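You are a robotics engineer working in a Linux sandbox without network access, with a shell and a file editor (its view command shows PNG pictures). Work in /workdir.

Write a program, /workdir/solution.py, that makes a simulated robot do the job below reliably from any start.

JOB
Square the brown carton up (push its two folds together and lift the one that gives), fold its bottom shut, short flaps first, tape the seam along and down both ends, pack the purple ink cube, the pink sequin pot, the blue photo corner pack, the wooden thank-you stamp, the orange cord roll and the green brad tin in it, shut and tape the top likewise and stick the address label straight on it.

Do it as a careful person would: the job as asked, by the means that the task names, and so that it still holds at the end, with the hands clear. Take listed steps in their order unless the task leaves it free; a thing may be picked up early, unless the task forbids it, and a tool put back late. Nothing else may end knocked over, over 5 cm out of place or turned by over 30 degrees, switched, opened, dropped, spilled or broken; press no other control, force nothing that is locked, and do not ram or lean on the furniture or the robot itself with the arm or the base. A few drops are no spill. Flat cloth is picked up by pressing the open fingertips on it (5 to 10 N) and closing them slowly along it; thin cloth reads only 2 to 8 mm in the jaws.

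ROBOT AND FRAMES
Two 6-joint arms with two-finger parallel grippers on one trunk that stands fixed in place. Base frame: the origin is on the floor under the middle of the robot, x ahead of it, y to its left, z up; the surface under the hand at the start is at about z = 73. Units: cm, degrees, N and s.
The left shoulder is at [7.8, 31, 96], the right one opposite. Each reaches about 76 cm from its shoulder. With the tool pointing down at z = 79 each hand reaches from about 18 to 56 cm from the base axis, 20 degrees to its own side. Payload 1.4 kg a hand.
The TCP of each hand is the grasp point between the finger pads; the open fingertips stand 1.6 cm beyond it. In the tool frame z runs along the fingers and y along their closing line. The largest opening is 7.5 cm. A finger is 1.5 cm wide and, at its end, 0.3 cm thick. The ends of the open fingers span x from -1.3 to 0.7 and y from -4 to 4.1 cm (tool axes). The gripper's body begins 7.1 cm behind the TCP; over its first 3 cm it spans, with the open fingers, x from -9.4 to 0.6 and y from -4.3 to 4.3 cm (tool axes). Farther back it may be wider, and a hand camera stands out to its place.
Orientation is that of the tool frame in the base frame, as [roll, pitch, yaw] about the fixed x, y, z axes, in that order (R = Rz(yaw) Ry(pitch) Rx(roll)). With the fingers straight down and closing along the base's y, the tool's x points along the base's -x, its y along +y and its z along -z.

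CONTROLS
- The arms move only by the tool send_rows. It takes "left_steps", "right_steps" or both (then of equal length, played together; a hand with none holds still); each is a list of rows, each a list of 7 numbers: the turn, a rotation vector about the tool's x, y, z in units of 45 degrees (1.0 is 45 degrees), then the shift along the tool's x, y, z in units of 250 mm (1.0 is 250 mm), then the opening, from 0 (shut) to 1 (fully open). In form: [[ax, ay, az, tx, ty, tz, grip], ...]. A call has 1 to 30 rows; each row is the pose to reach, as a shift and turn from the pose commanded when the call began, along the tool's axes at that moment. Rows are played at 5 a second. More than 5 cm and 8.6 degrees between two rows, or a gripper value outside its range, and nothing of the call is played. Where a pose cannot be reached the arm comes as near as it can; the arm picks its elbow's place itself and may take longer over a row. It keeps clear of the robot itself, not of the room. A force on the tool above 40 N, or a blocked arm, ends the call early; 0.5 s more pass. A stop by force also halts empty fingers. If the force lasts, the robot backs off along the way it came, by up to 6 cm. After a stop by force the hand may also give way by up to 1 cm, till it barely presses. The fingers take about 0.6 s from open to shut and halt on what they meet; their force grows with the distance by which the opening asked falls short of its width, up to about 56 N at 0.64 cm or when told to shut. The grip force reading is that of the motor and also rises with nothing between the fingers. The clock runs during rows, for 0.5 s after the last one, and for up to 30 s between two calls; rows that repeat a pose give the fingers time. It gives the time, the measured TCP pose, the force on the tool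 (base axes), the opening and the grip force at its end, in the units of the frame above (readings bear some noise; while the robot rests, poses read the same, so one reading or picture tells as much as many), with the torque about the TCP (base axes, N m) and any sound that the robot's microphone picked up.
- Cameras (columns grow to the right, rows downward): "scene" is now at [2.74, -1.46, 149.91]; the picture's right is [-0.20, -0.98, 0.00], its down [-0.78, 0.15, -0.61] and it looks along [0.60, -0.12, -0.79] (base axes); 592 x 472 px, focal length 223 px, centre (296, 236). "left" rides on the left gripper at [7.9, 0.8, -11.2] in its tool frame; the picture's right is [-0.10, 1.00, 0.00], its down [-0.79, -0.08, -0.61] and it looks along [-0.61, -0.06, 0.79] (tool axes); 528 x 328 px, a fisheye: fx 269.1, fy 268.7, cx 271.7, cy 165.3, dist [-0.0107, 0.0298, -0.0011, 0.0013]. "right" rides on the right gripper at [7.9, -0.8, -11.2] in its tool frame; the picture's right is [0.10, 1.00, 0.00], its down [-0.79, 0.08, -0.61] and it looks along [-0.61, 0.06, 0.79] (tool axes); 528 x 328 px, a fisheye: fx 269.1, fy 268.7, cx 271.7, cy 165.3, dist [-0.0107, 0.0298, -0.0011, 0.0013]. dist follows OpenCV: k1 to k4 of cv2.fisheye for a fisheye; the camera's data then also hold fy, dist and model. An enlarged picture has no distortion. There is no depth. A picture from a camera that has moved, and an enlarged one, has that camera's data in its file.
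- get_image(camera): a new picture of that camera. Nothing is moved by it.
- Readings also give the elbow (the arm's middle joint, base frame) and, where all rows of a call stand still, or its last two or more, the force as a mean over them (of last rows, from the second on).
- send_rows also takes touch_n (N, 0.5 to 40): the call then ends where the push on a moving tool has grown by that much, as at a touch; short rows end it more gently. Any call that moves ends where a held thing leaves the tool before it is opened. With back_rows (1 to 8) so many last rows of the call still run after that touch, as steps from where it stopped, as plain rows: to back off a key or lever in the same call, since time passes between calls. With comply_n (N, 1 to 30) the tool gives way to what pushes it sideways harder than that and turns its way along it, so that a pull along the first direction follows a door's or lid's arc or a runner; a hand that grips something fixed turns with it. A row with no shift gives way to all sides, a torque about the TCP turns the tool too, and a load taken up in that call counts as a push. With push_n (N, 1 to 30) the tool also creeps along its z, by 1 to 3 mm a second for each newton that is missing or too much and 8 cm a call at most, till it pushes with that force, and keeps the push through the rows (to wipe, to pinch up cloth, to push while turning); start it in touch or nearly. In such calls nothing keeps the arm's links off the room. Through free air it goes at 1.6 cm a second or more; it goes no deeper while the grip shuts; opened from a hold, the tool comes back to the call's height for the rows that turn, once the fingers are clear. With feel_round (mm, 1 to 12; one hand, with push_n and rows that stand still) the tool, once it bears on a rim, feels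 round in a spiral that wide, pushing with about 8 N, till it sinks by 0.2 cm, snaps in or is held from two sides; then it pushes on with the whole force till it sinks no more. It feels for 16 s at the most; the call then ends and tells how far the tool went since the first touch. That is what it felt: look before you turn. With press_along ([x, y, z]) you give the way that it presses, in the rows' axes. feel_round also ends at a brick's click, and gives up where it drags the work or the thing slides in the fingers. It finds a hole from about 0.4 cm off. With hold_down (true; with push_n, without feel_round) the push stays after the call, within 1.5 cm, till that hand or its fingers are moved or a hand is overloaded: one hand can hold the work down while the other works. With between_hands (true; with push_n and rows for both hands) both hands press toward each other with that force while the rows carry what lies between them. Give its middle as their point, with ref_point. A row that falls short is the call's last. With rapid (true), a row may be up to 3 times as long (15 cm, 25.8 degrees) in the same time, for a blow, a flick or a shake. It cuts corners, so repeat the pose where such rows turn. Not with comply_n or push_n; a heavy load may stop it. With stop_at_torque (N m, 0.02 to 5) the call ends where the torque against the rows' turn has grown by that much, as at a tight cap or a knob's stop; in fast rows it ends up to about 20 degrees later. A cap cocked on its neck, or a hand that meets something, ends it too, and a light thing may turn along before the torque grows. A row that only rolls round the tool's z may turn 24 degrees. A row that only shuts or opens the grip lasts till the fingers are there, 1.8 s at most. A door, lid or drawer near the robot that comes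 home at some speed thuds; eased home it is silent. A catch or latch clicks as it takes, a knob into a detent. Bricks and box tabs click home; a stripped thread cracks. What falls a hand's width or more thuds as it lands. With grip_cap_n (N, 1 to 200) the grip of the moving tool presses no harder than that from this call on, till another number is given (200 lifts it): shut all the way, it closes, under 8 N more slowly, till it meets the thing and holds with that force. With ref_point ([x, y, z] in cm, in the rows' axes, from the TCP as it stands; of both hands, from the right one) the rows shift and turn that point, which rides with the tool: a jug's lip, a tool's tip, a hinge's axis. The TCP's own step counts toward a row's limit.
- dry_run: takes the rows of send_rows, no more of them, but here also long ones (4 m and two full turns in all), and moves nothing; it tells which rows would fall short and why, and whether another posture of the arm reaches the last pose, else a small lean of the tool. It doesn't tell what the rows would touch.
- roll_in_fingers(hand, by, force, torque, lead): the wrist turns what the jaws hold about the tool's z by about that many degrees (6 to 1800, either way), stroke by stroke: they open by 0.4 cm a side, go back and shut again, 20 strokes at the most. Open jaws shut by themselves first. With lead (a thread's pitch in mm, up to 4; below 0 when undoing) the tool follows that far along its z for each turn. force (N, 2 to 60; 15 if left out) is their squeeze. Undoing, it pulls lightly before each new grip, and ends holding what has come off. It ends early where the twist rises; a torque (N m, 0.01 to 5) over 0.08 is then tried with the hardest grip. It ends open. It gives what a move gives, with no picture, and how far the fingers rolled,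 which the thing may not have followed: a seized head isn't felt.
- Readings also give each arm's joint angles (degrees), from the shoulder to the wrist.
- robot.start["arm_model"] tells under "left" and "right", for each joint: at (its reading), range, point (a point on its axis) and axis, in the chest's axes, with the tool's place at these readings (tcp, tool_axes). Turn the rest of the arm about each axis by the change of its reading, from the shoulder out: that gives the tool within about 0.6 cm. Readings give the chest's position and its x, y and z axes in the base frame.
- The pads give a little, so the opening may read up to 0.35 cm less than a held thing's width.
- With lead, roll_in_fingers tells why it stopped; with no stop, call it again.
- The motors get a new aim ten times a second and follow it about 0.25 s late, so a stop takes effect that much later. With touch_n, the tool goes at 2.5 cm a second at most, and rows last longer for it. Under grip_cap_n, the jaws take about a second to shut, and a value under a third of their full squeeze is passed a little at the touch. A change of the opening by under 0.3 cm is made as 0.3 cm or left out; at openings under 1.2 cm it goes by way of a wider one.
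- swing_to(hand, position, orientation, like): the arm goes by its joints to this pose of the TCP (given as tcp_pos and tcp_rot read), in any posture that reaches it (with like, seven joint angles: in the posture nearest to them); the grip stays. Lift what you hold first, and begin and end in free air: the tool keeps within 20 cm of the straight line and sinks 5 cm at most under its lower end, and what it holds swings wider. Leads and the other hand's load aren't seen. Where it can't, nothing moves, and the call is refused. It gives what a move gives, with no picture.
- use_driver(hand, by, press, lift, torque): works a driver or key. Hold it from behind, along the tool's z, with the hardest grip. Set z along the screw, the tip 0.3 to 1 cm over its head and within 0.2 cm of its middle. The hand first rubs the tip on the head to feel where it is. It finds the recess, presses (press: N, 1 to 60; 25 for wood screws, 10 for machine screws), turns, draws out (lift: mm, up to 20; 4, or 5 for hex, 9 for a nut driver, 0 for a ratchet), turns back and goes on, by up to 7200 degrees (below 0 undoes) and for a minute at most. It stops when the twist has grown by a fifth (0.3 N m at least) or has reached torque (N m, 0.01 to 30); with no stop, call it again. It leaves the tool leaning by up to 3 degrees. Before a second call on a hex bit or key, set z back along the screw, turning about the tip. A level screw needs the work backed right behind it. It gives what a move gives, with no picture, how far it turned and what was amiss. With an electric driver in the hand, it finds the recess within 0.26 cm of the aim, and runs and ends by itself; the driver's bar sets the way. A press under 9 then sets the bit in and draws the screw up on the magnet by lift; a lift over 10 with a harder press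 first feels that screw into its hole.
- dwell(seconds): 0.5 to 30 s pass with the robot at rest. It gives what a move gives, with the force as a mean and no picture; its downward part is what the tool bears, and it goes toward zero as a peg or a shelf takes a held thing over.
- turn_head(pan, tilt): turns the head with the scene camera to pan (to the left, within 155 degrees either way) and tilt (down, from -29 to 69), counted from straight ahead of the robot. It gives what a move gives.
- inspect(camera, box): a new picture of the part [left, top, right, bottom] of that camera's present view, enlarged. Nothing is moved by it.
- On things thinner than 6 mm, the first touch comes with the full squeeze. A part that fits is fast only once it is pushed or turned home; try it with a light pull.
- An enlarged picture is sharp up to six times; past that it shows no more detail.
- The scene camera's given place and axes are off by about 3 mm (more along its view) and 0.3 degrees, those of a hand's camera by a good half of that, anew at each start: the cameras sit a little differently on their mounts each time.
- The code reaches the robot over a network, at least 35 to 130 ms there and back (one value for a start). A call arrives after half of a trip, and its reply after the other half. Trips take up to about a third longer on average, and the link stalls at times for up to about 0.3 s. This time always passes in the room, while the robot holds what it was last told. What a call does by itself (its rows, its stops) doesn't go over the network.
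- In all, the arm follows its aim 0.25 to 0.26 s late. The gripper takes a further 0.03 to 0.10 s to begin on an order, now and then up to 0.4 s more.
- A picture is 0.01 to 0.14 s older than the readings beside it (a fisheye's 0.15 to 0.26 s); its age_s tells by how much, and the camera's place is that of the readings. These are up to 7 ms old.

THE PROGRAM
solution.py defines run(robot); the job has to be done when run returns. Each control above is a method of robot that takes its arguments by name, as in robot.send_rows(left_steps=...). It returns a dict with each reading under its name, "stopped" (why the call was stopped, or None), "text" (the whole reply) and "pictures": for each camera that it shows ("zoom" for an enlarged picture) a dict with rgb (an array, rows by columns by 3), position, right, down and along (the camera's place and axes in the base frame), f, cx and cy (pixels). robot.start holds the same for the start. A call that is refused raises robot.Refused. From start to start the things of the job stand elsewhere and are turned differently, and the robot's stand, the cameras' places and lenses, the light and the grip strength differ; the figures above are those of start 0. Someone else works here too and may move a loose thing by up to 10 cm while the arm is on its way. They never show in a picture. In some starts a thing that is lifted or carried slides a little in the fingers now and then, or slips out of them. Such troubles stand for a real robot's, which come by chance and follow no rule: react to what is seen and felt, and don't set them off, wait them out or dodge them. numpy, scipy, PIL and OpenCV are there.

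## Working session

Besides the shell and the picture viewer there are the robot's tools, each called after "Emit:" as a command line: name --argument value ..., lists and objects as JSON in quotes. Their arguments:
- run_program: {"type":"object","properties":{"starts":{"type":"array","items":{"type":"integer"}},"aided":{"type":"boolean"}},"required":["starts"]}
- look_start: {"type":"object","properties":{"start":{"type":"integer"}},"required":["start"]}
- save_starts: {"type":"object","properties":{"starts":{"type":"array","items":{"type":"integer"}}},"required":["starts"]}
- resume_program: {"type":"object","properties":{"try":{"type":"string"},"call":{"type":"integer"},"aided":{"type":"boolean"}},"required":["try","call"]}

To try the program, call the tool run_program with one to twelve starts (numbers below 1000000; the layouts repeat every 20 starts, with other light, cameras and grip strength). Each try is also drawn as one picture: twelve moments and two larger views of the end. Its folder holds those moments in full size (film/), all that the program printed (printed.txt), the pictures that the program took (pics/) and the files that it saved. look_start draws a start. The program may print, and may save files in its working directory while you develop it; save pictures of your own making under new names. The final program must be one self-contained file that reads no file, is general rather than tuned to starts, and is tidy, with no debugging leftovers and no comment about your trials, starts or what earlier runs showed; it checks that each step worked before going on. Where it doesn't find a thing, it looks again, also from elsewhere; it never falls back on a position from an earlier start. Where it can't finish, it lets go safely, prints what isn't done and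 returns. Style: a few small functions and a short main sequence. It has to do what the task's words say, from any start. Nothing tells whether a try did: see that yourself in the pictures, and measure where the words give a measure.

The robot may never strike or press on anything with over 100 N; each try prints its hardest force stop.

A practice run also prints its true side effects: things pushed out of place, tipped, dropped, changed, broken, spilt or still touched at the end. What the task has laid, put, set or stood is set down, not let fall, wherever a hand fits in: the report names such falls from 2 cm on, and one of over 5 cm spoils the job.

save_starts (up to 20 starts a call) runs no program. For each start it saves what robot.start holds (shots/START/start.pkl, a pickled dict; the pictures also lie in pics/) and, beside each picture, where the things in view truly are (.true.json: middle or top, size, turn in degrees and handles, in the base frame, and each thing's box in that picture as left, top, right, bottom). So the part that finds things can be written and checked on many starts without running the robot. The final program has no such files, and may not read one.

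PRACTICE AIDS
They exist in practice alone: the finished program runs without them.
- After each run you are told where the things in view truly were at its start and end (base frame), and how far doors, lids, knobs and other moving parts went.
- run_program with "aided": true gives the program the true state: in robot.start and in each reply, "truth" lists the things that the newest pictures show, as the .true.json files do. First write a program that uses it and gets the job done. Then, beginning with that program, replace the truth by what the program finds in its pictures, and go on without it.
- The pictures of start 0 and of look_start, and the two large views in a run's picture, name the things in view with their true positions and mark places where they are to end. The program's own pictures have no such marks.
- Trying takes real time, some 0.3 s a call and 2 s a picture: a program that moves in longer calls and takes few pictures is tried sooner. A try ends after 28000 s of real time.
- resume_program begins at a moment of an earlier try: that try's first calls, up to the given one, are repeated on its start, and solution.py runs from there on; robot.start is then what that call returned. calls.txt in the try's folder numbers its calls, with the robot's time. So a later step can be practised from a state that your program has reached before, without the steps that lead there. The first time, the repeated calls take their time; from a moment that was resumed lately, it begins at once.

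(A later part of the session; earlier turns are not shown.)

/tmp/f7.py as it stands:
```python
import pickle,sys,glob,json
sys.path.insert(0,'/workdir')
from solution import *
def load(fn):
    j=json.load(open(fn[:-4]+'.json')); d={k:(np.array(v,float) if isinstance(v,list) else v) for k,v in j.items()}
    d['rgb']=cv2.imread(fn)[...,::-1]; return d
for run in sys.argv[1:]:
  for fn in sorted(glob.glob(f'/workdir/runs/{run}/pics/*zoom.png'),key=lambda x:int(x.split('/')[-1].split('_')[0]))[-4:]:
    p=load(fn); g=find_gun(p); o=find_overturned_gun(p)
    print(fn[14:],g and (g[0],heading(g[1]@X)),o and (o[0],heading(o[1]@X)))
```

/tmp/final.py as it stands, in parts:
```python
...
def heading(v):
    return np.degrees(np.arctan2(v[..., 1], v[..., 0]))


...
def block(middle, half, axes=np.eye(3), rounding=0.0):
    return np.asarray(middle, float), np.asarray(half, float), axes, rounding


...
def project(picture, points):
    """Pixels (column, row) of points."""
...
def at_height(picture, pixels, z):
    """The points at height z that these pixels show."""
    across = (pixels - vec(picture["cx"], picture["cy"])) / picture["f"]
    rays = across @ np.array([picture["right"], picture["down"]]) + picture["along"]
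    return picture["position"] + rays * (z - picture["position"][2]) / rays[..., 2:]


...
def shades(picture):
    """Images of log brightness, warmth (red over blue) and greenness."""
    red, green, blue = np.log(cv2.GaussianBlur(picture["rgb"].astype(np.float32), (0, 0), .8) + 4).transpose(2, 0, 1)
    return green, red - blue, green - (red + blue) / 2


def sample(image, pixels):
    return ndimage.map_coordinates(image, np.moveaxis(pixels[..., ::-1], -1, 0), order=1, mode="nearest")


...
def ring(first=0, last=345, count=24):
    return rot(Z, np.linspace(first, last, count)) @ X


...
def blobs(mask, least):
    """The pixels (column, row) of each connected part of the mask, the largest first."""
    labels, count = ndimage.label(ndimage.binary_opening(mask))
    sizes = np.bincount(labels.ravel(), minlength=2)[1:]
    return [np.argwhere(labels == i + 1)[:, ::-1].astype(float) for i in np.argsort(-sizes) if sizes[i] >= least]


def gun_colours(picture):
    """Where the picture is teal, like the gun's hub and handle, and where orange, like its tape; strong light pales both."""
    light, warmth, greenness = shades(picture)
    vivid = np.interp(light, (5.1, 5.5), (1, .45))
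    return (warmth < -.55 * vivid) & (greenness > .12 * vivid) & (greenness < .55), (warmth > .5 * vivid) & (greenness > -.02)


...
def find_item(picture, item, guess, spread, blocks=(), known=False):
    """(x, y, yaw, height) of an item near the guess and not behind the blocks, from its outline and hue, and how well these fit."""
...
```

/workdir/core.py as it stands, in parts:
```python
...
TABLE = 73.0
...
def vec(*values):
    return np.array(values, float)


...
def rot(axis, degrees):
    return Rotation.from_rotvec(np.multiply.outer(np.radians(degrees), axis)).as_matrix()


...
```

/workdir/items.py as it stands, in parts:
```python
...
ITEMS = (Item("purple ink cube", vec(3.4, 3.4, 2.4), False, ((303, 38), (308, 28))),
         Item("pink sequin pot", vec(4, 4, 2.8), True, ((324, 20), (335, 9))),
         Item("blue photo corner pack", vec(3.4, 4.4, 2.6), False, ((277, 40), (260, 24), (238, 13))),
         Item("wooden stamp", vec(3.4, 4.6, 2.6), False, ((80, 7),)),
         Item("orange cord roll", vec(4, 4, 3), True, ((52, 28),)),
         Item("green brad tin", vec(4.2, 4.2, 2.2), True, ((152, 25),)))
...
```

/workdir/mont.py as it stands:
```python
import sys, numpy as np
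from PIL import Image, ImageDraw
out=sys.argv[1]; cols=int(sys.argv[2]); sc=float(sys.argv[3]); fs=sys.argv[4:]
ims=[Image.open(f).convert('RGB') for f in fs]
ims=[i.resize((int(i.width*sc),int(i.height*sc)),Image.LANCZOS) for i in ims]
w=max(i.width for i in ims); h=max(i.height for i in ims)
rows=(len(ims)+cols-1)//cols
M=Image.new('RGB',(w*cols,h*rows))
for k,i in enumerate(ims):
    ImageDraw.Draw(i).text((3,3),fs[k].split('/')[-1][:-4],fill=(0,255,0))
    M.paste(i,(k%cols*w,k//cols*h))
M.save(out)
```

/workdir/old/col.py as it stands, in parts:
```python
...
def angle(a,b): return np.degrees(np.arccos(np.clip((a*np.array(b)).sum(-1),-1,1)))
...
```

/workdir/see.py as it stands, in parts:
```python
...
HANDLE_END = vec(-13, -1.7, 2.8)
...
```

```bash
cd /workdir; awk '/==== pack_all/{f=1} f' runs/111_start68/log.txt | cut -c1-260 | head -70
```

```text
[403] ==== pack_all wall 1332 cpu 36
[403] ==== pack wall 1332 cpu 36
[404] purple ink cube [41.3 16.2 16.7  0.3] 20.2 [40.4 24.  -5.1  0.3] 80.0 [40.2, 24.1, 74.6] yaw -94.0 tilt 0 z [73.4, 75.8]
[404] easiest right (2.6, -180, -10, -14) margin -20.0 gap 0.4
[404] easiest left (2.6, -90, 0, 0) margin 36.0 gap 1.6
[406] hover [39.8 23.4 -4.1  0.3] 77.1 [42.7, 23.3, 74.6] yaw -92.0 tilt 0 z [73.4, 75.8]
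[408] STOPPED stopped in row 1 (left hand): the force on the tool changed by as much as was asked; the commanded pose now lies on the row's line, as far along as the tool got
[410] took 6.0 [43.1, 23.2, 74.6] yaw -92.0 tilt 0 z [73.4, 75.8]
[412] purple ink cube [ 42.9  23.1 -90.6   0.3] 73.9 [43.4 23.1 -2.6  0.3] 78.4 [43.1, 23.2, 74.6] yaw -92.0 tilt 0 z [73.4, 75.8]
[412] easiest right (2.6, -180, -10, -14) margin -24.0 gap -0.0
[412] easiest left (2.6, -90, 0, 0) margin 39.0 gap 1.6
[414] hover [42.9 22.5 -1.9  0.2] 75.2 [43.1, 23.2, 74.6] yaw -92.0 tilt 0 z [73.4, 75.8]
[416] STOPPED stopped in row 1 (left hand): the force on the tool changed by as much as was asked; the commanded pose now lies on the row's line, as far along as the tool got
[418] took 6.0 [43.1, 23.2, 74.6] yaw -92.0 tilt 0 z [73.4, 75.8]
[420] purple ink cube [43.4 23.1 -0.4  0.3] 77.2 [43.4 23.1 88.6  0.3] 77.8 [43.1, 23.2, 74.6] yaw -92.0 tilt 0 z [73.4, 75.8]
[420] easiest right (2.6, 90, -10, -14) margin -23.0 gap -0.0
[420] easiest left (2.6, -180, 0, 0) margin 40.0 gap 1.6
[422] hover [42.7 22.6 88.3  0.3] 76.4 [43.1, 23.2, 74.6] yaw -92.0 tilt 0 z [73.4, 75.8]
[424] STOPPED stopped in row 1 (left hand): the force on the tool changed by as much as was asked; the commanded pose now lies on the row's line, as far along as the tool got
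[426] took 6.0 [43.1, 23.2, 74.6] yaw -92.0 tilt 0 z [73.4, 75.8]
[428] purple ink cube [43.4 23.1 -3.4  0.3] 78.8 [43.4 23.1 87.   0.3] 77.9 [43.1, 23.2, 74.6] yaw -92.0 tilt 0 z [73.4, 75.8]
[428] easiest right (2.6, -180, -10, -14) margin -25.0 gap 0.0
[428] easiest left (2.6, -90, 0, 0) margin 38.0 gap 1.6
[430] hover [42.8 22.6 -1.8  0.3] 75.5 [43.1, 23.2, 74.6] yaw -92.0 tilt 0 z [73.4, 75.8]
[432] STOPPED stopped in row 1 (left hand): the force on the tool changed by as much as was asked; the commanded pose now lies on the row's line, as far along as the tool got
[434] took 6.0 [43.1, 23.2, 74.6] yaw -92.0 tilt 0 z [73.4, 75.8]
[436] purple ink cube [43.4 23.1 -2.3  0.3] 77.5 [43.4 23.1 87.3  0.3] 78.1 [43.1, 23.2, 74.6] yaw -92.0 tilt 0 z [73.4, 75.8]
[436] easiest right (2.6, 90, -10, -14) margin -24.0 gap -0.0
[436] easiest left (2.6, -180, 0, 0) margin 39.0 gap 1.6
[438] hover [42.9 22.6 87.7  0.2] 76.5 [43.1, 23.2, 74.6] yaw -92.0 tilt 0 z [73.4, 75.8]
[440] STOPPED stopped in row 1 (left hand): the force on the tool changed by as much as was asked; the commanded pose now lies on the row's line, as far along as the tool got
[442] took 6.0 [43.1, 23.2, 74.6] yaw -92.0 tilt 0 z [73.4, 75.8]
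[444] purple ink cube [43.4 23.1 -0.5  0.3] 77.1 [ 43.4  23.1 -90.2   0.3] 76.8 [43.1, 23.2, 74.6] yaw -92.0 tilt 0 z [73.4, 75.8]
[444] easiest right (2.6, -180, -10, -14) margin -22.0 gap -0.0
[444] easiest left (2.6, -90, 0, 0) margin 41.0 gap 1.6
[446] hover [42.7 22.7 -1.5  0.4] 76.9 [43.1, 23.2, 74.6] yaw -92.0 tilt 0 z [73.4, 75.8]
[448] STOPPED stopped in row 1 (left hand): the force on the tool changed by as much as was asked; the commanded pose now lies on the row's line, as far along as the tool got
[450] took 6.0 [43.1, 23.2, 74.6] yaw -92.0 tilt 0 z [73.4, 75.8]
[452] purple ink cube [43.4 23.1 88.5  0.3] 79.2 [43.4 23.1 -2.   0.3] 79.1 [43.1, 23.2, 74.6] yaw -92.0 tilt 0 z [73.4, 75.8]
[452] easiest right (2.6, 90, -10, -14) margin -23.0 gap -0.0
[452] easiest left (2.6, -180, 0, 0) margin 40.0 gap 1.6
[454] hover [42.9 22.6 87.8  0.2] 75.5 [43.1, 23.2, 74.6] yaw -92.0 tilt 0 z [73.4, 75.8]
[456] STOPPED stopped in row 1 (left hand): the force on the tool changed by as much as was asked; the commanded pose now lies on the row's line, as far along as the tool got
[458] took 6.0 [43.1, 23.2, 74.6] yaw -92.0 tilt 0 z [73.4, 75.8]
[460] purple ink cube [43.4 23.1 -1.5  0.3] 78.7 [ 43.4  23.1 -91.3   0.3] 78.6 [43.1, 23.2, 74.6] yaw -92.0 tilt 0 z [73.4, 75.8]
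[460] easiest right (2.6, -180, -10, -14) margin -23.0 gap -0.0
[460] easiest left (2.6, -90, 0, 0) margin 40.0 gap 1.6
[462] hover [42.8 22.6 -2.2  0.2] 76.2 [43.1, 23.2, 74.6] yaw -92.0 tilt 0 z [73.4, 75.8]
[464] STOPPED stopped in row 1 (left hand): the force on the tool changed by as much as was asked; the commanded pose now lies on the row's line, as far along as the tool got
[466] took 6.0 [43.1, 23.2, 74.6] yaw -92.0 tilt 0 z [73.4, 75.8]
[467] SETBACK the purple ink cube is not packed
[467] ==== pack wall 1523 cpu 46
[468] purple ink cube [ 43.4  13.9 -60.6   0.3] 10.3 [43.4 23.2 87.   0.3] 78.7 [43.1, 23.2, 74.6] yaw -92.0 tilt 0 z [73.4, 75.8]
[468] easiest right (2.6, 90, -10, -14) margin -25.0 gap -0.0
[468] easiest left (2.6, -180, 0, 0) margin 38.0 gap 1.6
[470] hover [42.7 22.6 88.2  0.3] 76.3 [43.1, 23.2, 74.6] yaw -92.0 tilt 0 z [73.4, 75.8]
[472] STOPPED stopped in row 1 (left hand): the force on the tool changed by as much as was asked; the commanded pose now lies on the row's line, as far along as the tool got
[474] took 6.0 [43.1, 23.2, 74.6] yaw -92.0 tilt 0 z [73.4, 75.8]
[476] purple ink cube [43.4 23.1 -1.6  0.3] 78.9 [ 43.4  23.1 -92.1   0.3] 78.5 [43.1, 23.2, 74.6] yaw -92.0 tilt 0 z [73.4, 75.8]
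[476] easiest right (2.6, -180, -10, -14) margin -23.0 gap -0.0
[476] easiest left (2.6, -90, 0, 0) margin 40.0 gap 1.6
[478] hover [42.8 22.5 -1.6  0.2] 75.2 [43.1, 23.2, 74.6] yaw -92.0 tilt 0 z [73.4, 75.8]
[480] STOPPED stopped in row 1 (left hand): the force on the tool changed by as much as was asked; the commanded pose now lies on the row's line, as far along as the tool got
[482] took 6.0 [43.1, 23.2, 74.6] yaw -92.0 tilt 0 z [73.4, 75.8]
[484] purple ink cube [43.4 23.1 -1.5  0.3] 79.1 [ 43.4  23.1 -91.9   0.3] 78.0 [43.1, 23.2, 74.6] yaw -92.0 tilt 0 z [73.4, 75.8]
[484] easiest right (2.6, -180, -10, -14) margin -23.0 gap -0.0
[484] easiest left (2.6, -90, 0, 0) margin 40.0 gap 1.6
[486] hover [42.7 22.6 -2.   0.2] 76.0 [43.1, 23.2, 74.6] yaw -92.0 tilt 0 z [73.4, 75.8]
[488] STOPPED stopped in row 1 (left hand): the force on the tool changed by as much as was asked; the commanded pose now lies on the row's line, as far along as the tool got
[490] took 6.0 [43.1, 23.2, 74.6] yaw -92.0 tilt 0 z [73.4, 75.8]
```

```bash
cd /workdir; tail -30 runs/111_start70/log.txt | cut -c1-260; ls runs/111_start70/pics | sort -n | tail -6
```

```text
[245] carton (2, 280) [ 41.2 -14.7] 6.8 skew 2.8 fit [84. 84. 58. 52.] moved [0.3 0.2 1.2] err [-0.1 -0.4 -0.2]
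[246] ==== slide wall 858 cpu 24
[246] easiest left (-1, 55, 8.8, 90) margin 20.0 gap 8.5
[248]  C[33.7, -15.2, 85.6] yaw-83 tilt90 lbf=89 fbf=53 bbf=53 rbf=90 w 87.4
[248] carton (2, 280) [ 41.2 -14.7] 6.6 skew 2.8 fit [86.] moved [ 0.  -0.  -0.2] err [-0.1 -0.4 -0.4]
[248] confirm 86.0 85.6
[250] pinch 0.3 [ 2.5 -0.4  1.7] C[33.6, -15.7, 85.6] -83.0 90 f51 b52
[251] slid 0.3 [0.7 0.8 0.1] C[36.3, -23.2, 85.6] -54.0 90 f51 b52
[255]  C[36.4, -23.2, 85.6] yaw-54 tilt90 fbf=51 rbf=90 w 90.0
[255] carton (2, 280) [ 42.7 -19.1] 36.7 skew 2.8 fit [86. 86. 39. 86.] moved [ 0.1 -0.6 -0.3] err [ 0.1 -0.4  0.7]
[255] ==== hold_and_tape wall 893 cpu 27
[255] easiest left (5.5, 34) margin 23.0 gap 14.3
[261]  C[36.4, -23.2, 85.6] yaw-54 tilt90 lbf=89 fbf=51 bbf=53 rbf=90 w 87.4
[261] carton (2, 280) [ 42.6 -19.2] 36.3 skew 3.7 fit [66.] moved [-0.1 -0.1 -0.4] err [-0.  -0.5  0.3]
[261] confirm 66.2 65.6
[263] 45 [0.  5.5 4. ] [ 1.6 -2.5  1.6] 7.1 C[36.4, -23.2, 85.6] -54.0 90 f51 b53
[265] 55 [-0.   5.5  3.2] [ 1.6 -1.8  1.9] 5.8 C[36.5, -23.2, 85.6] -54.0 90 f60 b62
[267] 63 [0.1 5.6 2.3] [ 1.1 -2.6  5. ] 5.0 C[36.4, -23.2, 85.6] -54.0 90 f70 b71
[269] 72 [-0.1  5.8  1.3] [ 0.8 -2.1  6. ] 4.2 C[36.4, -23.2, 85.6] -54.0 90 f80 b80
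[271] 81 [-0.   5.8  0.3] [-0.2  1.2  5.9] 3.9 C[36.4, -23.2, 85.6] -54.0 90 f90 b89
[273] 90 [-0.   5.9 -0.1] [-1.8  2.3 19.9] 3.9 C[36.4, -23.2, 85.6] -54.0 90 f90 b90
[274] press 12 [-0.   5.9 -0.1] [-1.4  3.  19.1] C[36.4, -23.2, 85.6] -54.0 90 f90 b90
[275] press 14.7 [-0.1  6.1 -0.3] [-1.5  2.5 21.7] C[36.4, -23.2, 85.6] -54.0 90 f90 b90
[275] ==== gun wall 933 cpu 28
[279] gun 2.2 [-1.1 -1.4  1.1] [40.0, -62.9, 75.9] yaw 25.0 tilt 0 z [73.0, 78.8] [ 39.8 -63.3  73. ] 25.5
[281] ==== tape wall 957 cpu 28
[281] TIGHT way right 0.9 23
[282] STOPPED stopped in row 27 (right hand): the held thing left the tool; the commanded pose is now the measured one
[283] TIGHT way right 0.9 23
[285] SETBACK the tape gun was stopped or lost
337_zoom.json
337_zoom.png
338_zoom.json
338_zoom.png
339_zoom.json
339_zoom.png
```

```bash
cd /workdir; ls runs/111_start68/*.pkl | head -40; python3 - <<'E'
import pickle,cv2,numpy as np,glob
fs=['runs/111_start68/item406.pkl','runs/111_start68/item414.pkl','runs/111_start68/item422.pkl']
ims=[pickle.load(open(f,'rb'))[0]['rgb'][...,::-1] for f in fs]
ims.append(pickle.load(open('runs/111_start68/head412.pkl','rb'))[0]['rgb'][...,::-1])
ims=[cv2.resize(i,(int(i.shape[1]*400/i.shape[0]),400)) for i in ims]
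cv2.imwrite('/tmp/a.png',np.hstack(ims))
E
python3 mont.py /tmp/b.png 2 1 runs/111_start70/pics/33[6-9]_zoom.png; grep -n "trim" runs/111_start68/log.txt; tail -5 runs/111_start70/calls.txt | cut -c1-200
```

```text
runs/111_start68/aims.pkl
runs/111_start68/gun290.pkl
runs/111_start68/head404.pkl
runs/111_start68/head412.pkl
runs/111_start68/head420.pkl
runs/111_start68/head428.pkl
runs/111_start68/head436.pkl
runs/111_start68/head444.pkl
runs/111_start68/head452.pkl
runs/111_start68/head460.pkl
runs/111_start68/head468.pkl
runs/111_start68/head476.pkl
runs/111_start68/head484.pkl
runs/111_start68/head492.pkl
runs/111_start68/head500.pkl
runs/111_start68/head508.pkl
runs/111_start68/head516.pkl
runs/111_start68/head524.pkl
runs/111_start68/item406.pkl
runs/111_start68/item414.pkl
runs/111_start68/item422.pkl
runs/111_start68/item430.pkl
runs/111_start68/item438.pkl
runs/111_start68/item446.pkl
runs/111_start68/item454.pkl
runs/111_start68/item462.pkl
runs/111_start68/item470.pkl
runs/111_start68/item478.pkl
runs/111_start68/item486.pkl
runs/111_start68/item494.pkl
runs/111_start68/item502.pkl
runs/111_start68/item510.pkl
runs/111_start68/item518.pkl
runs/111_start68/item526.pkl
runs/111_start68/look108.pkl
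runs/111_start68/look110.pkl
runs/111_start68/look120.pkl
runs/111_start68/look123.pkl
runs/111_start68/look176.pkl
runs/111_start68/look187.pkl
5:[50] trim left [ 1.   1.  -0.3 -0.9  4.   1.4 -0.7 -0.7  0.5  0.  -0.1  0.3  0.1 -0.1  0. ] 234 good [16.  8. 18.  7. 21. 22.  7. 29. 26. 19. 13. 21.] 0.9
6:[90] trim right [ 0.2  1.1 -0.3  2.1  1.8  0.7  0.5 -0.1  0.6 -0.4  0.1  0.3 -0.1 -0.3 -0. ] 202 good [14. 11.  0.  8.  6. 16. 18. 21. 12.  9. 21. 21.] 1.1
293 634.7 s inspect
294 634.8 s inspect
295 634.9 s inspect
296 635.0 s inspect
297 635.1 s inspect
```

View /tmp/a.png

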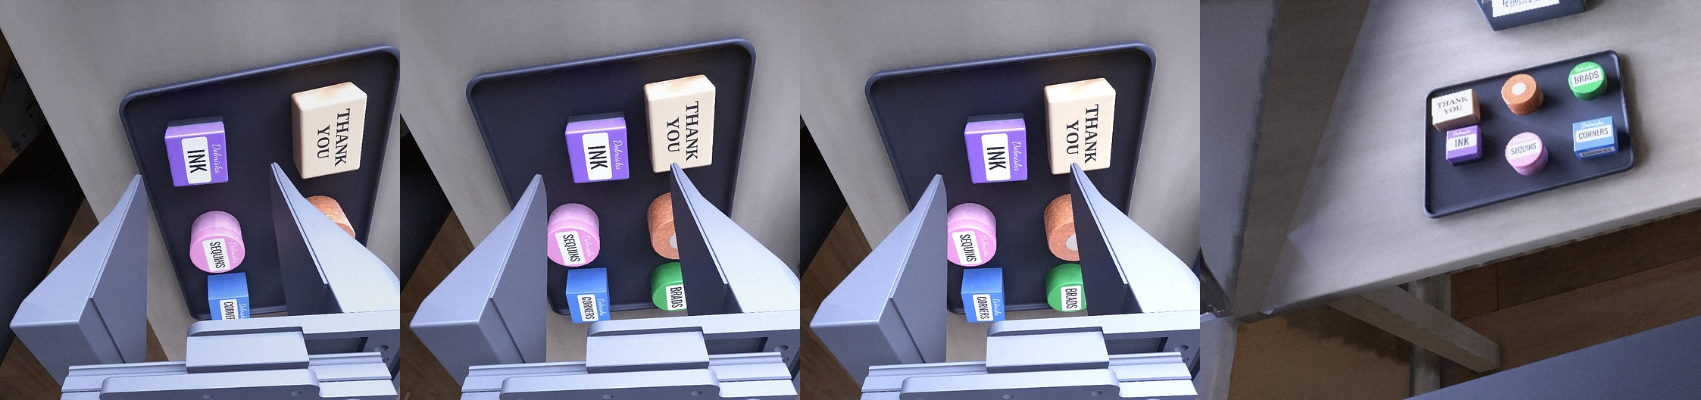

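View /tmp/b.png

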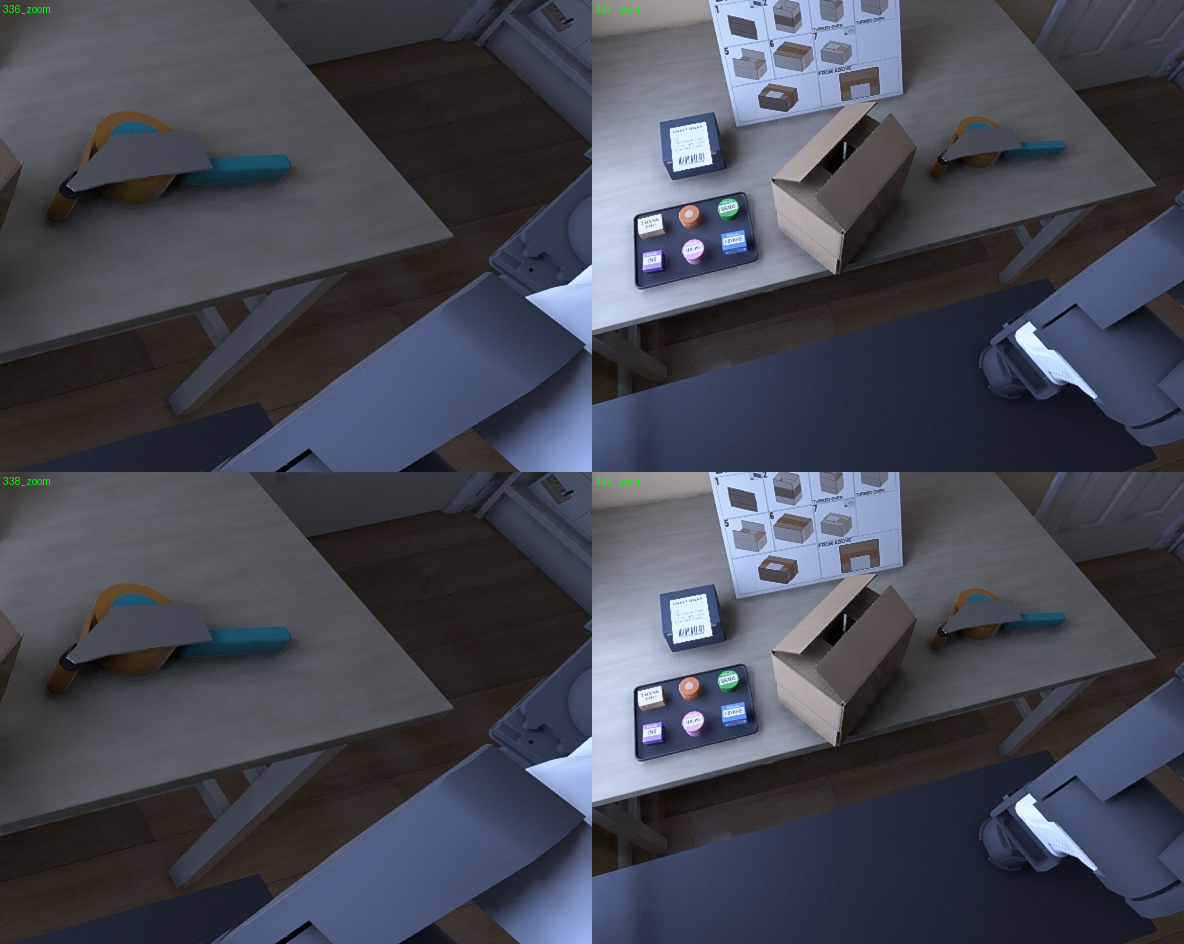

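```bash
cd /workdir; cat > /tmp/d1.py <<'E'
exec(open('/tmp/f7.py').read().split('for run')[0])
p=load('/workdir/runs/111_start70/pics/336_zoom.png'); teal,orange=gun_colours(p); l,w,g=shades(p)
for n,(c,r) in dict(handle=(250,168),handle2=(230,175),hub=(130,126),roll=(110,130),roll2=(150,195),roller=(60,205),table=(300,100),plate=(150,155)).items(): print(n,p['rgb'][r,c],l[r,c].round(2),w[r,c].round(2),g[r,c].round(2))
im=p['rgb'][...,::-1].copy(); im[teal]=(255,255,0); im[orange]=(0,128,255)
p2=load('/workdir/runs/111_start70/pics/337_zoom.png'); teal,orange=gun_colours(p2); im2=p2['rgb'][...,::-1].copy(); im2[teal]=(255,255,0); im2[orange]=(0,128,255)
cv2.imwrite('/tmp/a.png',np.hstack([im,im2]))
pic,name,mid,T=pickle.load(open('/workdir/runs/111_start68/head412.pkl','rb'))
place=vec(43.4,23.1,0,0)
for o in ITEMS[1:]: print(o.name,find_item(pic,o,place,7,[block(vec(43.4,23.1,TABLE),(1,1,0))]),find_item(pic,o,place,7))
E
python3 /tmp/d1.py
```

```text
handle [24 72 95] 4.33 -1.26 0.36
handle2 [20 48 62] 3.96 -1.03 0.28
hub [ 27  84 113] 4.48 -1.33 0.38
roll [93 70 44] 4.31 0.61 0.06
roll2 [44 34 26] 3.64 0.49 0.01
roller [41 28 13] 3.44 0.97 0.13
table [80 80 87] 4.44 -0.07 -0.03
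plate [71 73 84] 4.34 -0.17 -0.05
pink sequin pot (array([ 40.06,  16.16, -72.83,   0.3 ]), np.float64(0.7964774570860541)) (array([ 40.06,  16.16, -72.83,   0.3 ]), np.float64(0.7964774570860541))
blue photo corner pack (array([41.95, 16.51, 70.15,  0.3 ]), np.float64(0.13038002315637864)) (array([44.09, 23.62, -0.71,  0.3 ]), np.float64(0.139041411454044))
wooden stamp (array([47.8 , 16.59, 19.3 ,  0.3 ]), np.float64(0.30162385656496943)) (array([47.8 , 16.59, 19.3 ,  0.3 ]), np.float64(0.30162385656496943))
orange cord roll (array([ 47.6 ,  15.98, -54.03,   0.3 ]), np.float64(0.7996527454551485)) (array([ 47.6 ,  15.98, -54.03,   0.3 ]), np.float64(0.7996527454551485))
green brad tin (array([47.8 , 16.23, -7.2 ,  0.3 ]), np.float64(0.1466848611831665)) (array([ 43.96,  23.9 , -20.49,   0.3 ]), np.float64(0.13377442359924316))
```

View /tmp/a.png

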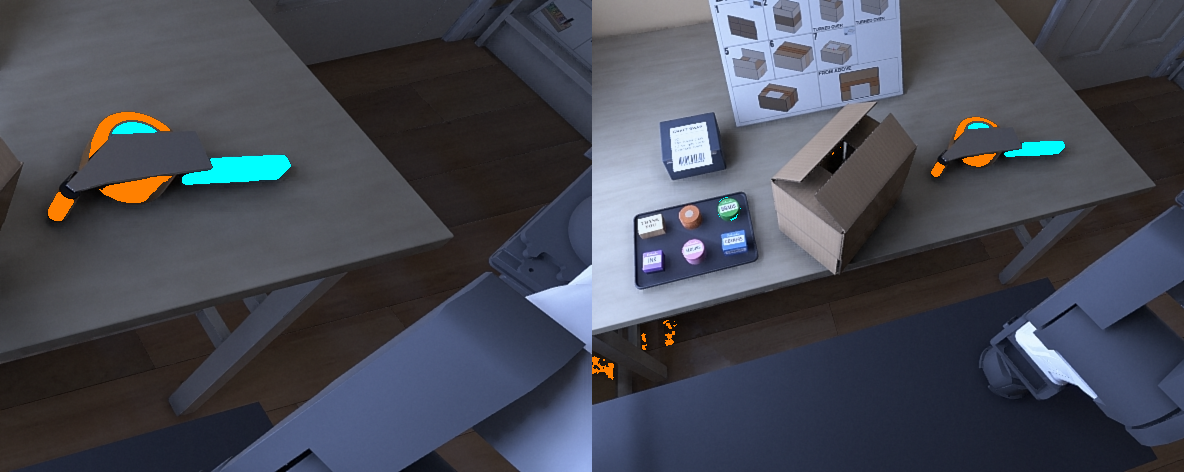

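```bash
cd /workdir; cat > /tmp/d1.py <<'E'
exec(open('/tmp/f7.py').read().split('for run')[0])
for fn in ['111_start70/pics/336','111_start70/pics/337','110_start40/pics/151','110_start40/pics/152','109_start44/pics/712','109_start44/pics/713']:
    picture=load(f'/workdir/runs/{fn}_zoom.png'); teal,orange=gun_colours(picture)
    near_roll=np.concatenate([18 * X + radius * ring() for radius in (2.5, 5, 7)])
    for part in blobs(teal, 60):
        points = at_height(picture, part, TABLE + HANDLE_END[2]); middle = points.mean(0)
        for axes in rot(Z, heading(np.linalg.svd(points - middle, full_matrices=False)[2][0]) + vec(0, 180)):
            first, last = np.percentile((points - middle) @ axes @ X, (3, 97))
            share = sample(orange * 1., project(picture, middle + (first * X + near_roll) @ axes.T)).mean() * min(last - first, 8) / 8
            print(fn,len(part),middle,heading(axes@X).round(),(last-first).round(1),share.round(2))
pic,name,mid,T=pickle.load(open('/workdir/runs/111_start68/head412.pkl','rb'))
print(find_item(pic,ITEMS[3],vec(48,24,0,0),1))
rgb = cv2.GaussianBlur(pic["rgb"].astype(np.float32), (0, 0), .8) / 255
light, a, b = cv2.cvtColor(rgb, cv2.COLOR_RGB2LAB).transpose(2, 0, 1)
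colour = a + 1j * b; grey = colour[(light > 25) & (np.abs(colour) < 14)]; print(np.median(grey.real),np.median(grey.imag))
colour = colour - np.median(grey.real) - 1j * np.median(grey.imag)
for d in ((0,0),(1.2,1.8),(-1.2,1.8),(1.2,-1.8),(-1.2,-1.8)):
    c,r=project(pic,vec(48+d[0],24+d[1],76)).astype(int); print(pic['rgb'][r,c],light[r,c],np.degrees(np.angle(colour[r,c])),abs(colour[r,c]))
E
python3 /tmp/d1.py; awk '/==== pack_all/{f=1} f' runs/111_start95/log.txt | cut -c1-200 | grep -v easiest | sed -n '1,200p' | awk '/wooden/{g=1} g' | head -60
```

```text
111_start70/pics/336 2228 [ 44.51 -64.4   75.8 ] -94.0 12.7 0.0
111_start70/pics/336 2228 [ 44.51 -64.4   75.8 ] 86.0 12.7 0.1
111_start70/pics/336 379 [ 53.93 -54.84  75.8 ] -102.0 4.8 0.0
111_start70/pics/336 379 [ 53.93 -54.84  75.8 ] 78.0 4.8 0.0
111_start70/pics/337 667 [ 44.54 -64.36  75.8 ] -94.0 12.7 0.0
111_start70/pics/337 667 [ 44.54 -64.36  75.8 ] 86.0 12.7 0.09
111_start70/pics/337 94 [ 54.02 -54.72  75.8 ] -100.0 4.1 0.0
111_start70/pics/337 94 [ 54.02 -54.72  75.8 ] 80.0 4.1 0.0
110_start40/pics/151 3597 [ 34.35 -65.87  75.8 ] -174.0 12.1 0.0
110_start40/pics/151 3597 [ 34.35 -65.87  75.8 ] 6.0 12.1 0.18
110_start40/pics/151 384 [ 49.9  -72.12  75.8 ] -175.0 5.0 0.0
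110_start40/pics/151 384 [ 49.9  -72.12  75.8 ] 5.0 5.0 0.0
110_start40/pics/152 1152 [ 34.4  -65.89  75.8 ] -174.0 12.0 0.0
110_start40/pics/152 1152 [ 34.4  -65.89  75.8 ] 6.0 12.0 0.18
110_start40/pics/152 91 [ 49.93 -72.1   75.8 ] -174.0 4.2 0.0
110_start40/pics/152 91 [ 49.93 -72.1   75.8 ] 6.0 4.2 0.0
109_start44/pics/712 1187 [ 52.86 -78.56  75.8 ] 146.0 8.2 0.3
109_start44/pics/712 1187 [ 52.86 -78.56  75.8 ] -34.0 8.2 0.0
109_start44/pics/712 557 [ 44.43 -69.58  75.8 ] 150.0 5.3 0.13
109_start44/pics/712 557 [ 44.43 -69.58  75.8 ] -30.0 5.3 0.0
109_start44/pics/713 362 [ 52.94 -78.59  75.8 ] 147.0 8.0 0.27
109_start44/pics/713 362 [ 52.94 -78.59  75.8 ] -33.0 8.0 0.0
109_start44/pics/713 159 [ 44.53 -69.61  75.8 ] 150.0 4.9 0.12
109_start44/pics/713 159 [ 44.53 -69.61  75.8 ] -30.0 4.9 0.0
(array([48.86, 24.46,  2.11,  0.3 ]), np.float64(0.2985933468753734))
3.21875 -5.921875
[245 245 250] 93.2312 124.89331 3.7147102
[38 32 35] 12.414551 89.40111 4.48462
[240 242 246] 81.90918 126.6341 5.31567
[ 97  97 111] 48.66333 -102.8477 1.8269895
[241 244 249] 96.26465 133.49915 5.0619693
[480] wooden stamp [43.  21.  -1.   0.3] 16.9 [42.5 13.5  5.1  0.3] 70.6 [42.5, 13.5, 74.7] yaw 96.0 tilt 0 z [73.4, 76.0]
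[481]  C[50.9, -23.2, 78.2] yaw-79 tilt90 bbf=90 w 87.4
[481] carton (4, 0) [ 43.5 -25.3] 12.0 skew 2.0 fit [85. 85.] moved [-0.   0.   0.9] err [ 0.1 -0.6  1. ]
[485] hover [42.8 14.5  5.7 -0.1] 67.0 [42.5, 13.5, 74.7] yaw 96.0 tilt 0 z [73.4, 76.0]
[492] took 3.4 [42.7, 13.6, 78.4] yaw 96.0 tilt 7 z [76.9, 79.9]
[493] SOUND heard: thud
[493] STOPPED stopped in row 13 (right hand): the held thing left the tool; the commanded pose is now the measured one
[497] left it [45.7, -9.2, 74.3] yaw 10.0 tilt 180 z [73.0, 75.6]
[499] inside 46.6 -32.8 36.4 [45.7, -9.2, 74.3] yaw 10.0 tilt 180 z [73.0, 75.6]
[502] wooden stamp [41.3 11.2  5.9  0.3] 29.8 [ 43.   21.6 -64.1   0.3] 33.0 [45.7, -9.2, 74.3] yaw 10.0 tilt 180 z [73.0, 75.6]
[503] wooden stamp [ 47.5  10.  -50.1   0.3] 11.3 [ 44.5 -10.4  -0.8   0.3] 59.6 [45.7, -9.2, 74.3] yaw 10.0 tilt 180 z [73.0, 75.6]
[503] TIGHT way left -0.0 23
[505] hover [ 41.9 -11.2 -11.2   0.9] 33.9 [45.7, -9.2, 74.3] yaw 10.0 tilt 180 z [73.0, 75.6]
[508] wooden stamp [ 44.3 -10.5  -5.5   0.3] 63.2 [ 44.3 -10.5  -5.7   0.3] 63.3 [45.7, -9.2, 74.3] yaw 10.0 tilt 180 z [73.0, 75.6]
[508] TIGHT way left -0.1 23
[510] hover [ 41.7 -10.3 -11.9   1.7] 37.0 [45.7, -9.2, 74.3] yaw 10.0 tilt 180 z [73.0, 75.6]
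[514] took 0.0 [45.7, -9.2, 74.3] yaw 10.0 tilt 180 z [73.0, 75.6]
[516] wooden stamp [ 43.6 -10.6  -7.5   0.3] 61.6 [ 43.6 -10.6  -7.3   0.3] 61.6 [45.7, -9.2, 74.3] yaw 10.0 tilt 180 z [73.0, 75.6]
[516] TIGHT way left -0.1 23
[518] hover [ 43.4 -10.9  -8.9   0.4] 31.9 [45.7, -9.2, 74.3] yaw 10.0 tilt 180 z [73.0, 75.6]
[521] wooden stamp [ 43.5 -10.7  -8.7   0.3] 63.4 [ 43.6 -10.7  -7.1   0.3] 62.1 [45.7, -9.2, 74.3] yaw 10.0 tilt 180 z [73.0, 75.6]
[521] TIGHT way left -0.1 23
[523] hover [ 41.6 -10.2 -15.6   1.9] 33.3 [45.7, -9.2, 74.3] yaw 10.0 tilt 180 z [73.0, 75.6]
[526] wooden stamp [ 43.4 -10.7  -8.8   0.3] 62.9 [ 43.4 -10.7  -8.5   0.3] 63.0 [45.7, -9.2, 74.3] yaw 10.0 tilt 180 z [73.0, 75.6]
[526] TIGHT way left -0.1 23
[528] hover [ 41.7 -10.3 -14.2   1.8] 34.8 [45.7, -9.2, 74.3] yaw 10.0 tilt 180 z [73.0, 75.6]
[532] took 0.0 [44.9, -9.9, 74.3] yaw 1.0 tilt 180 z [73.0, 75.6]
[534] wooden stamp [ 43.8 -10.8  -4.4   0.3] 59.2 [ 43.8 -10.8  -4.5   0.3] 59.2 [44.9, -9.9, 74.3] yaw 1.0 tilt 180 z [73.0, 75.6]
[534] TIGHT way left -0.3 23
[536] hover [ 43.8 -10.9  -5.7   0.6] 39.1 [44.9, -9.9, 74.3] yaw 1.0 tilt 180 z [73.0, 75.6]
[541] took 4.9 [42.7, -9.5, 78.6] yaw -5.0 tilt 179 z [77.3, 79.9]
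[541] aside 36.0 6.0 0 0.0
[543] STOPPED stopped in row 3 (left hand): the force on the tool changed by as much as was asked; the commanded pose now lies on the row's line, as far along as the tool got
[543] set [-0.  0.  1.] [ 1.8 -0.2 -1.6] [36.1, 5.9, 74.8] yaw 1.0 tilt 169 z [73.0, 76.5] C[51.5, -24.5, 78.2] -81.0 90 b90 f90
[546] left it [36.1, 5.8, 74.3] yaw 1.0 tilt 180 z [73.0, 75.6]
[548] wooden stamp [35.8  5.7 22.8  0.3] 45.0 [35.8  5.7 22.7  0.3] 45.1 [36.1, 5.8, 74.3] yaw 1.0 tilt 180 z [73.0, 75.6]
[549] wooden stamp [ 46.5   9.9 -49.2   0.3] 10.2 [35.8  5.8 23.1  0.3] 40.6 [36.1, 5.8, 74.3] yaw 1.0 tilt 180 z [73.0, 75.6]
[550] wooden stamp [ 48.3 -30.5  13.5   0.3] -66.4 [ 61.4 -20.   23.6   0.3] 39.4 [36.1, 5.8, 74.3] yaw 1.0 tilt 180 z [73.0, 75.6]
[551]  C[51.5, -24.5, 78.2] yaw-81 tilt90 rbf=90 w 87.4
[551] carton (4, 0) [ 43.8 -26.2] 9.1 skew 2.1 fit [84. 83.] moved [ 0.3 -0.9 -2.9] err [-0.1 -0.5  0.1]
[554] hover [36.6  4.7 13.7  1.8] 31.6 [36.1, 5.8, 74.3] yaw 1.0 tilt 180 z [73.0, 75.6]
[556] SETBACK the wooden stamp is not packed
[556] ==== pack wall 1807 cpu 58
[557] wooden stamp [ 43.   21.6 -66.6   0.3] 31.8 [ 43.1  21.6 -62.6   0.3] 29.9 [36.1, 5.8, 74.3] yaw 1.0 tilt 180 z [73.0, 75.6]
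[558] wooden stamp [ 46.9   9.9 -50.1   0.3] 10.0 [35.8  5.8 22.6  0.3] 40.8 [36.1, 5.8, 74.3] yaw 1.0 tilt 180 z [73.0, 75.6]
[559] wooden stamp [ 47.8 -30.4   8.7   0.3] -73.7 [ 62.2 -19.4  91.4   0.3] 28.7 [36.1, 5.8, 74.3] yaw 1.0 tilt 180 z [73.0, 75.6]
[562] inside 45.8 -26.2 31.8 [36.1, 5.8, 74.3] yaw 1.0 tilt 180 z [73.0, 75.6]
[565]  C[51.5, -24.5, 78.2] yaw-81 tilt90 rbf=90 w 87.4
[565] carton (4, 0) [ 44.  -26.3] 8.9 skew 2.3 fit [84. 84.] moved [ 0.1 -0.1 -0.2] err [ 0.  -0.6 -0.1]
[568] hover [36.7  4.7 14.4  1.7] 31.6 [36.1, 5.8, 74.3] yaw 1.0 tilt 180 z [73.0, 75.6]
[571] wooden stamp [35.2  5.5 21.3  0.3] 48.0 [35.9  2.4 90.9  0.3] 42.6 [36.1, 5.8, 74.3] yaw 1.0 tilt 180 z [73.0, 75.6]
[572]  C[51.5, -24.5, 78.2] yaw-81 tilt90 rbf=90 w 87.4
[572] carton (4, 0) [ 43.9 -26.2] 9.0 skew 2.4 fit [84. 84.] moved [-0.1  0.1  0.1] err [-0.1 -0.5  0. ]
[575] hover [36.5  4.5 13.3  1.8] 35.2 [36.1, 5.8, 74.3] yaw 1.0 tilt 180 z [73.0, 75.6]
[579] took 0.0 [34.9, 6.4, 74.3] yaw -12.0 tilt 180 z [73.0, 75.6]
[582] wooden stamp [34.3  3.1 80.8  0.3] 48.8 [ 34.3   3.  -99.    0.3] 48.3 [34.9, 6.4, 74.3] yaw -12.0 tilt 180 z [73.0, 75.6]
[583]  C[51.5, -24.5, 78.2] yaw-81 tilt90 rbf=90 w 87.4
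[583] carton (4, 0) [ 43.8 -26.2] 9.1 skew 2.4 fit [83. 83.] moved [-0.1  0.   0.1] err [-0.2 -0.5  0.1]
[586] hover [34.   6.2 78.   0.8] 34.3 [34.9, 6.4, 74.3] yaw -12.0 tilt 180 z [73.0, 75.6]
[590] took 3.3 [34.7, 5.6, 79.2] yaw -11.0 tilt 180 z [77.9, 80.5]
```

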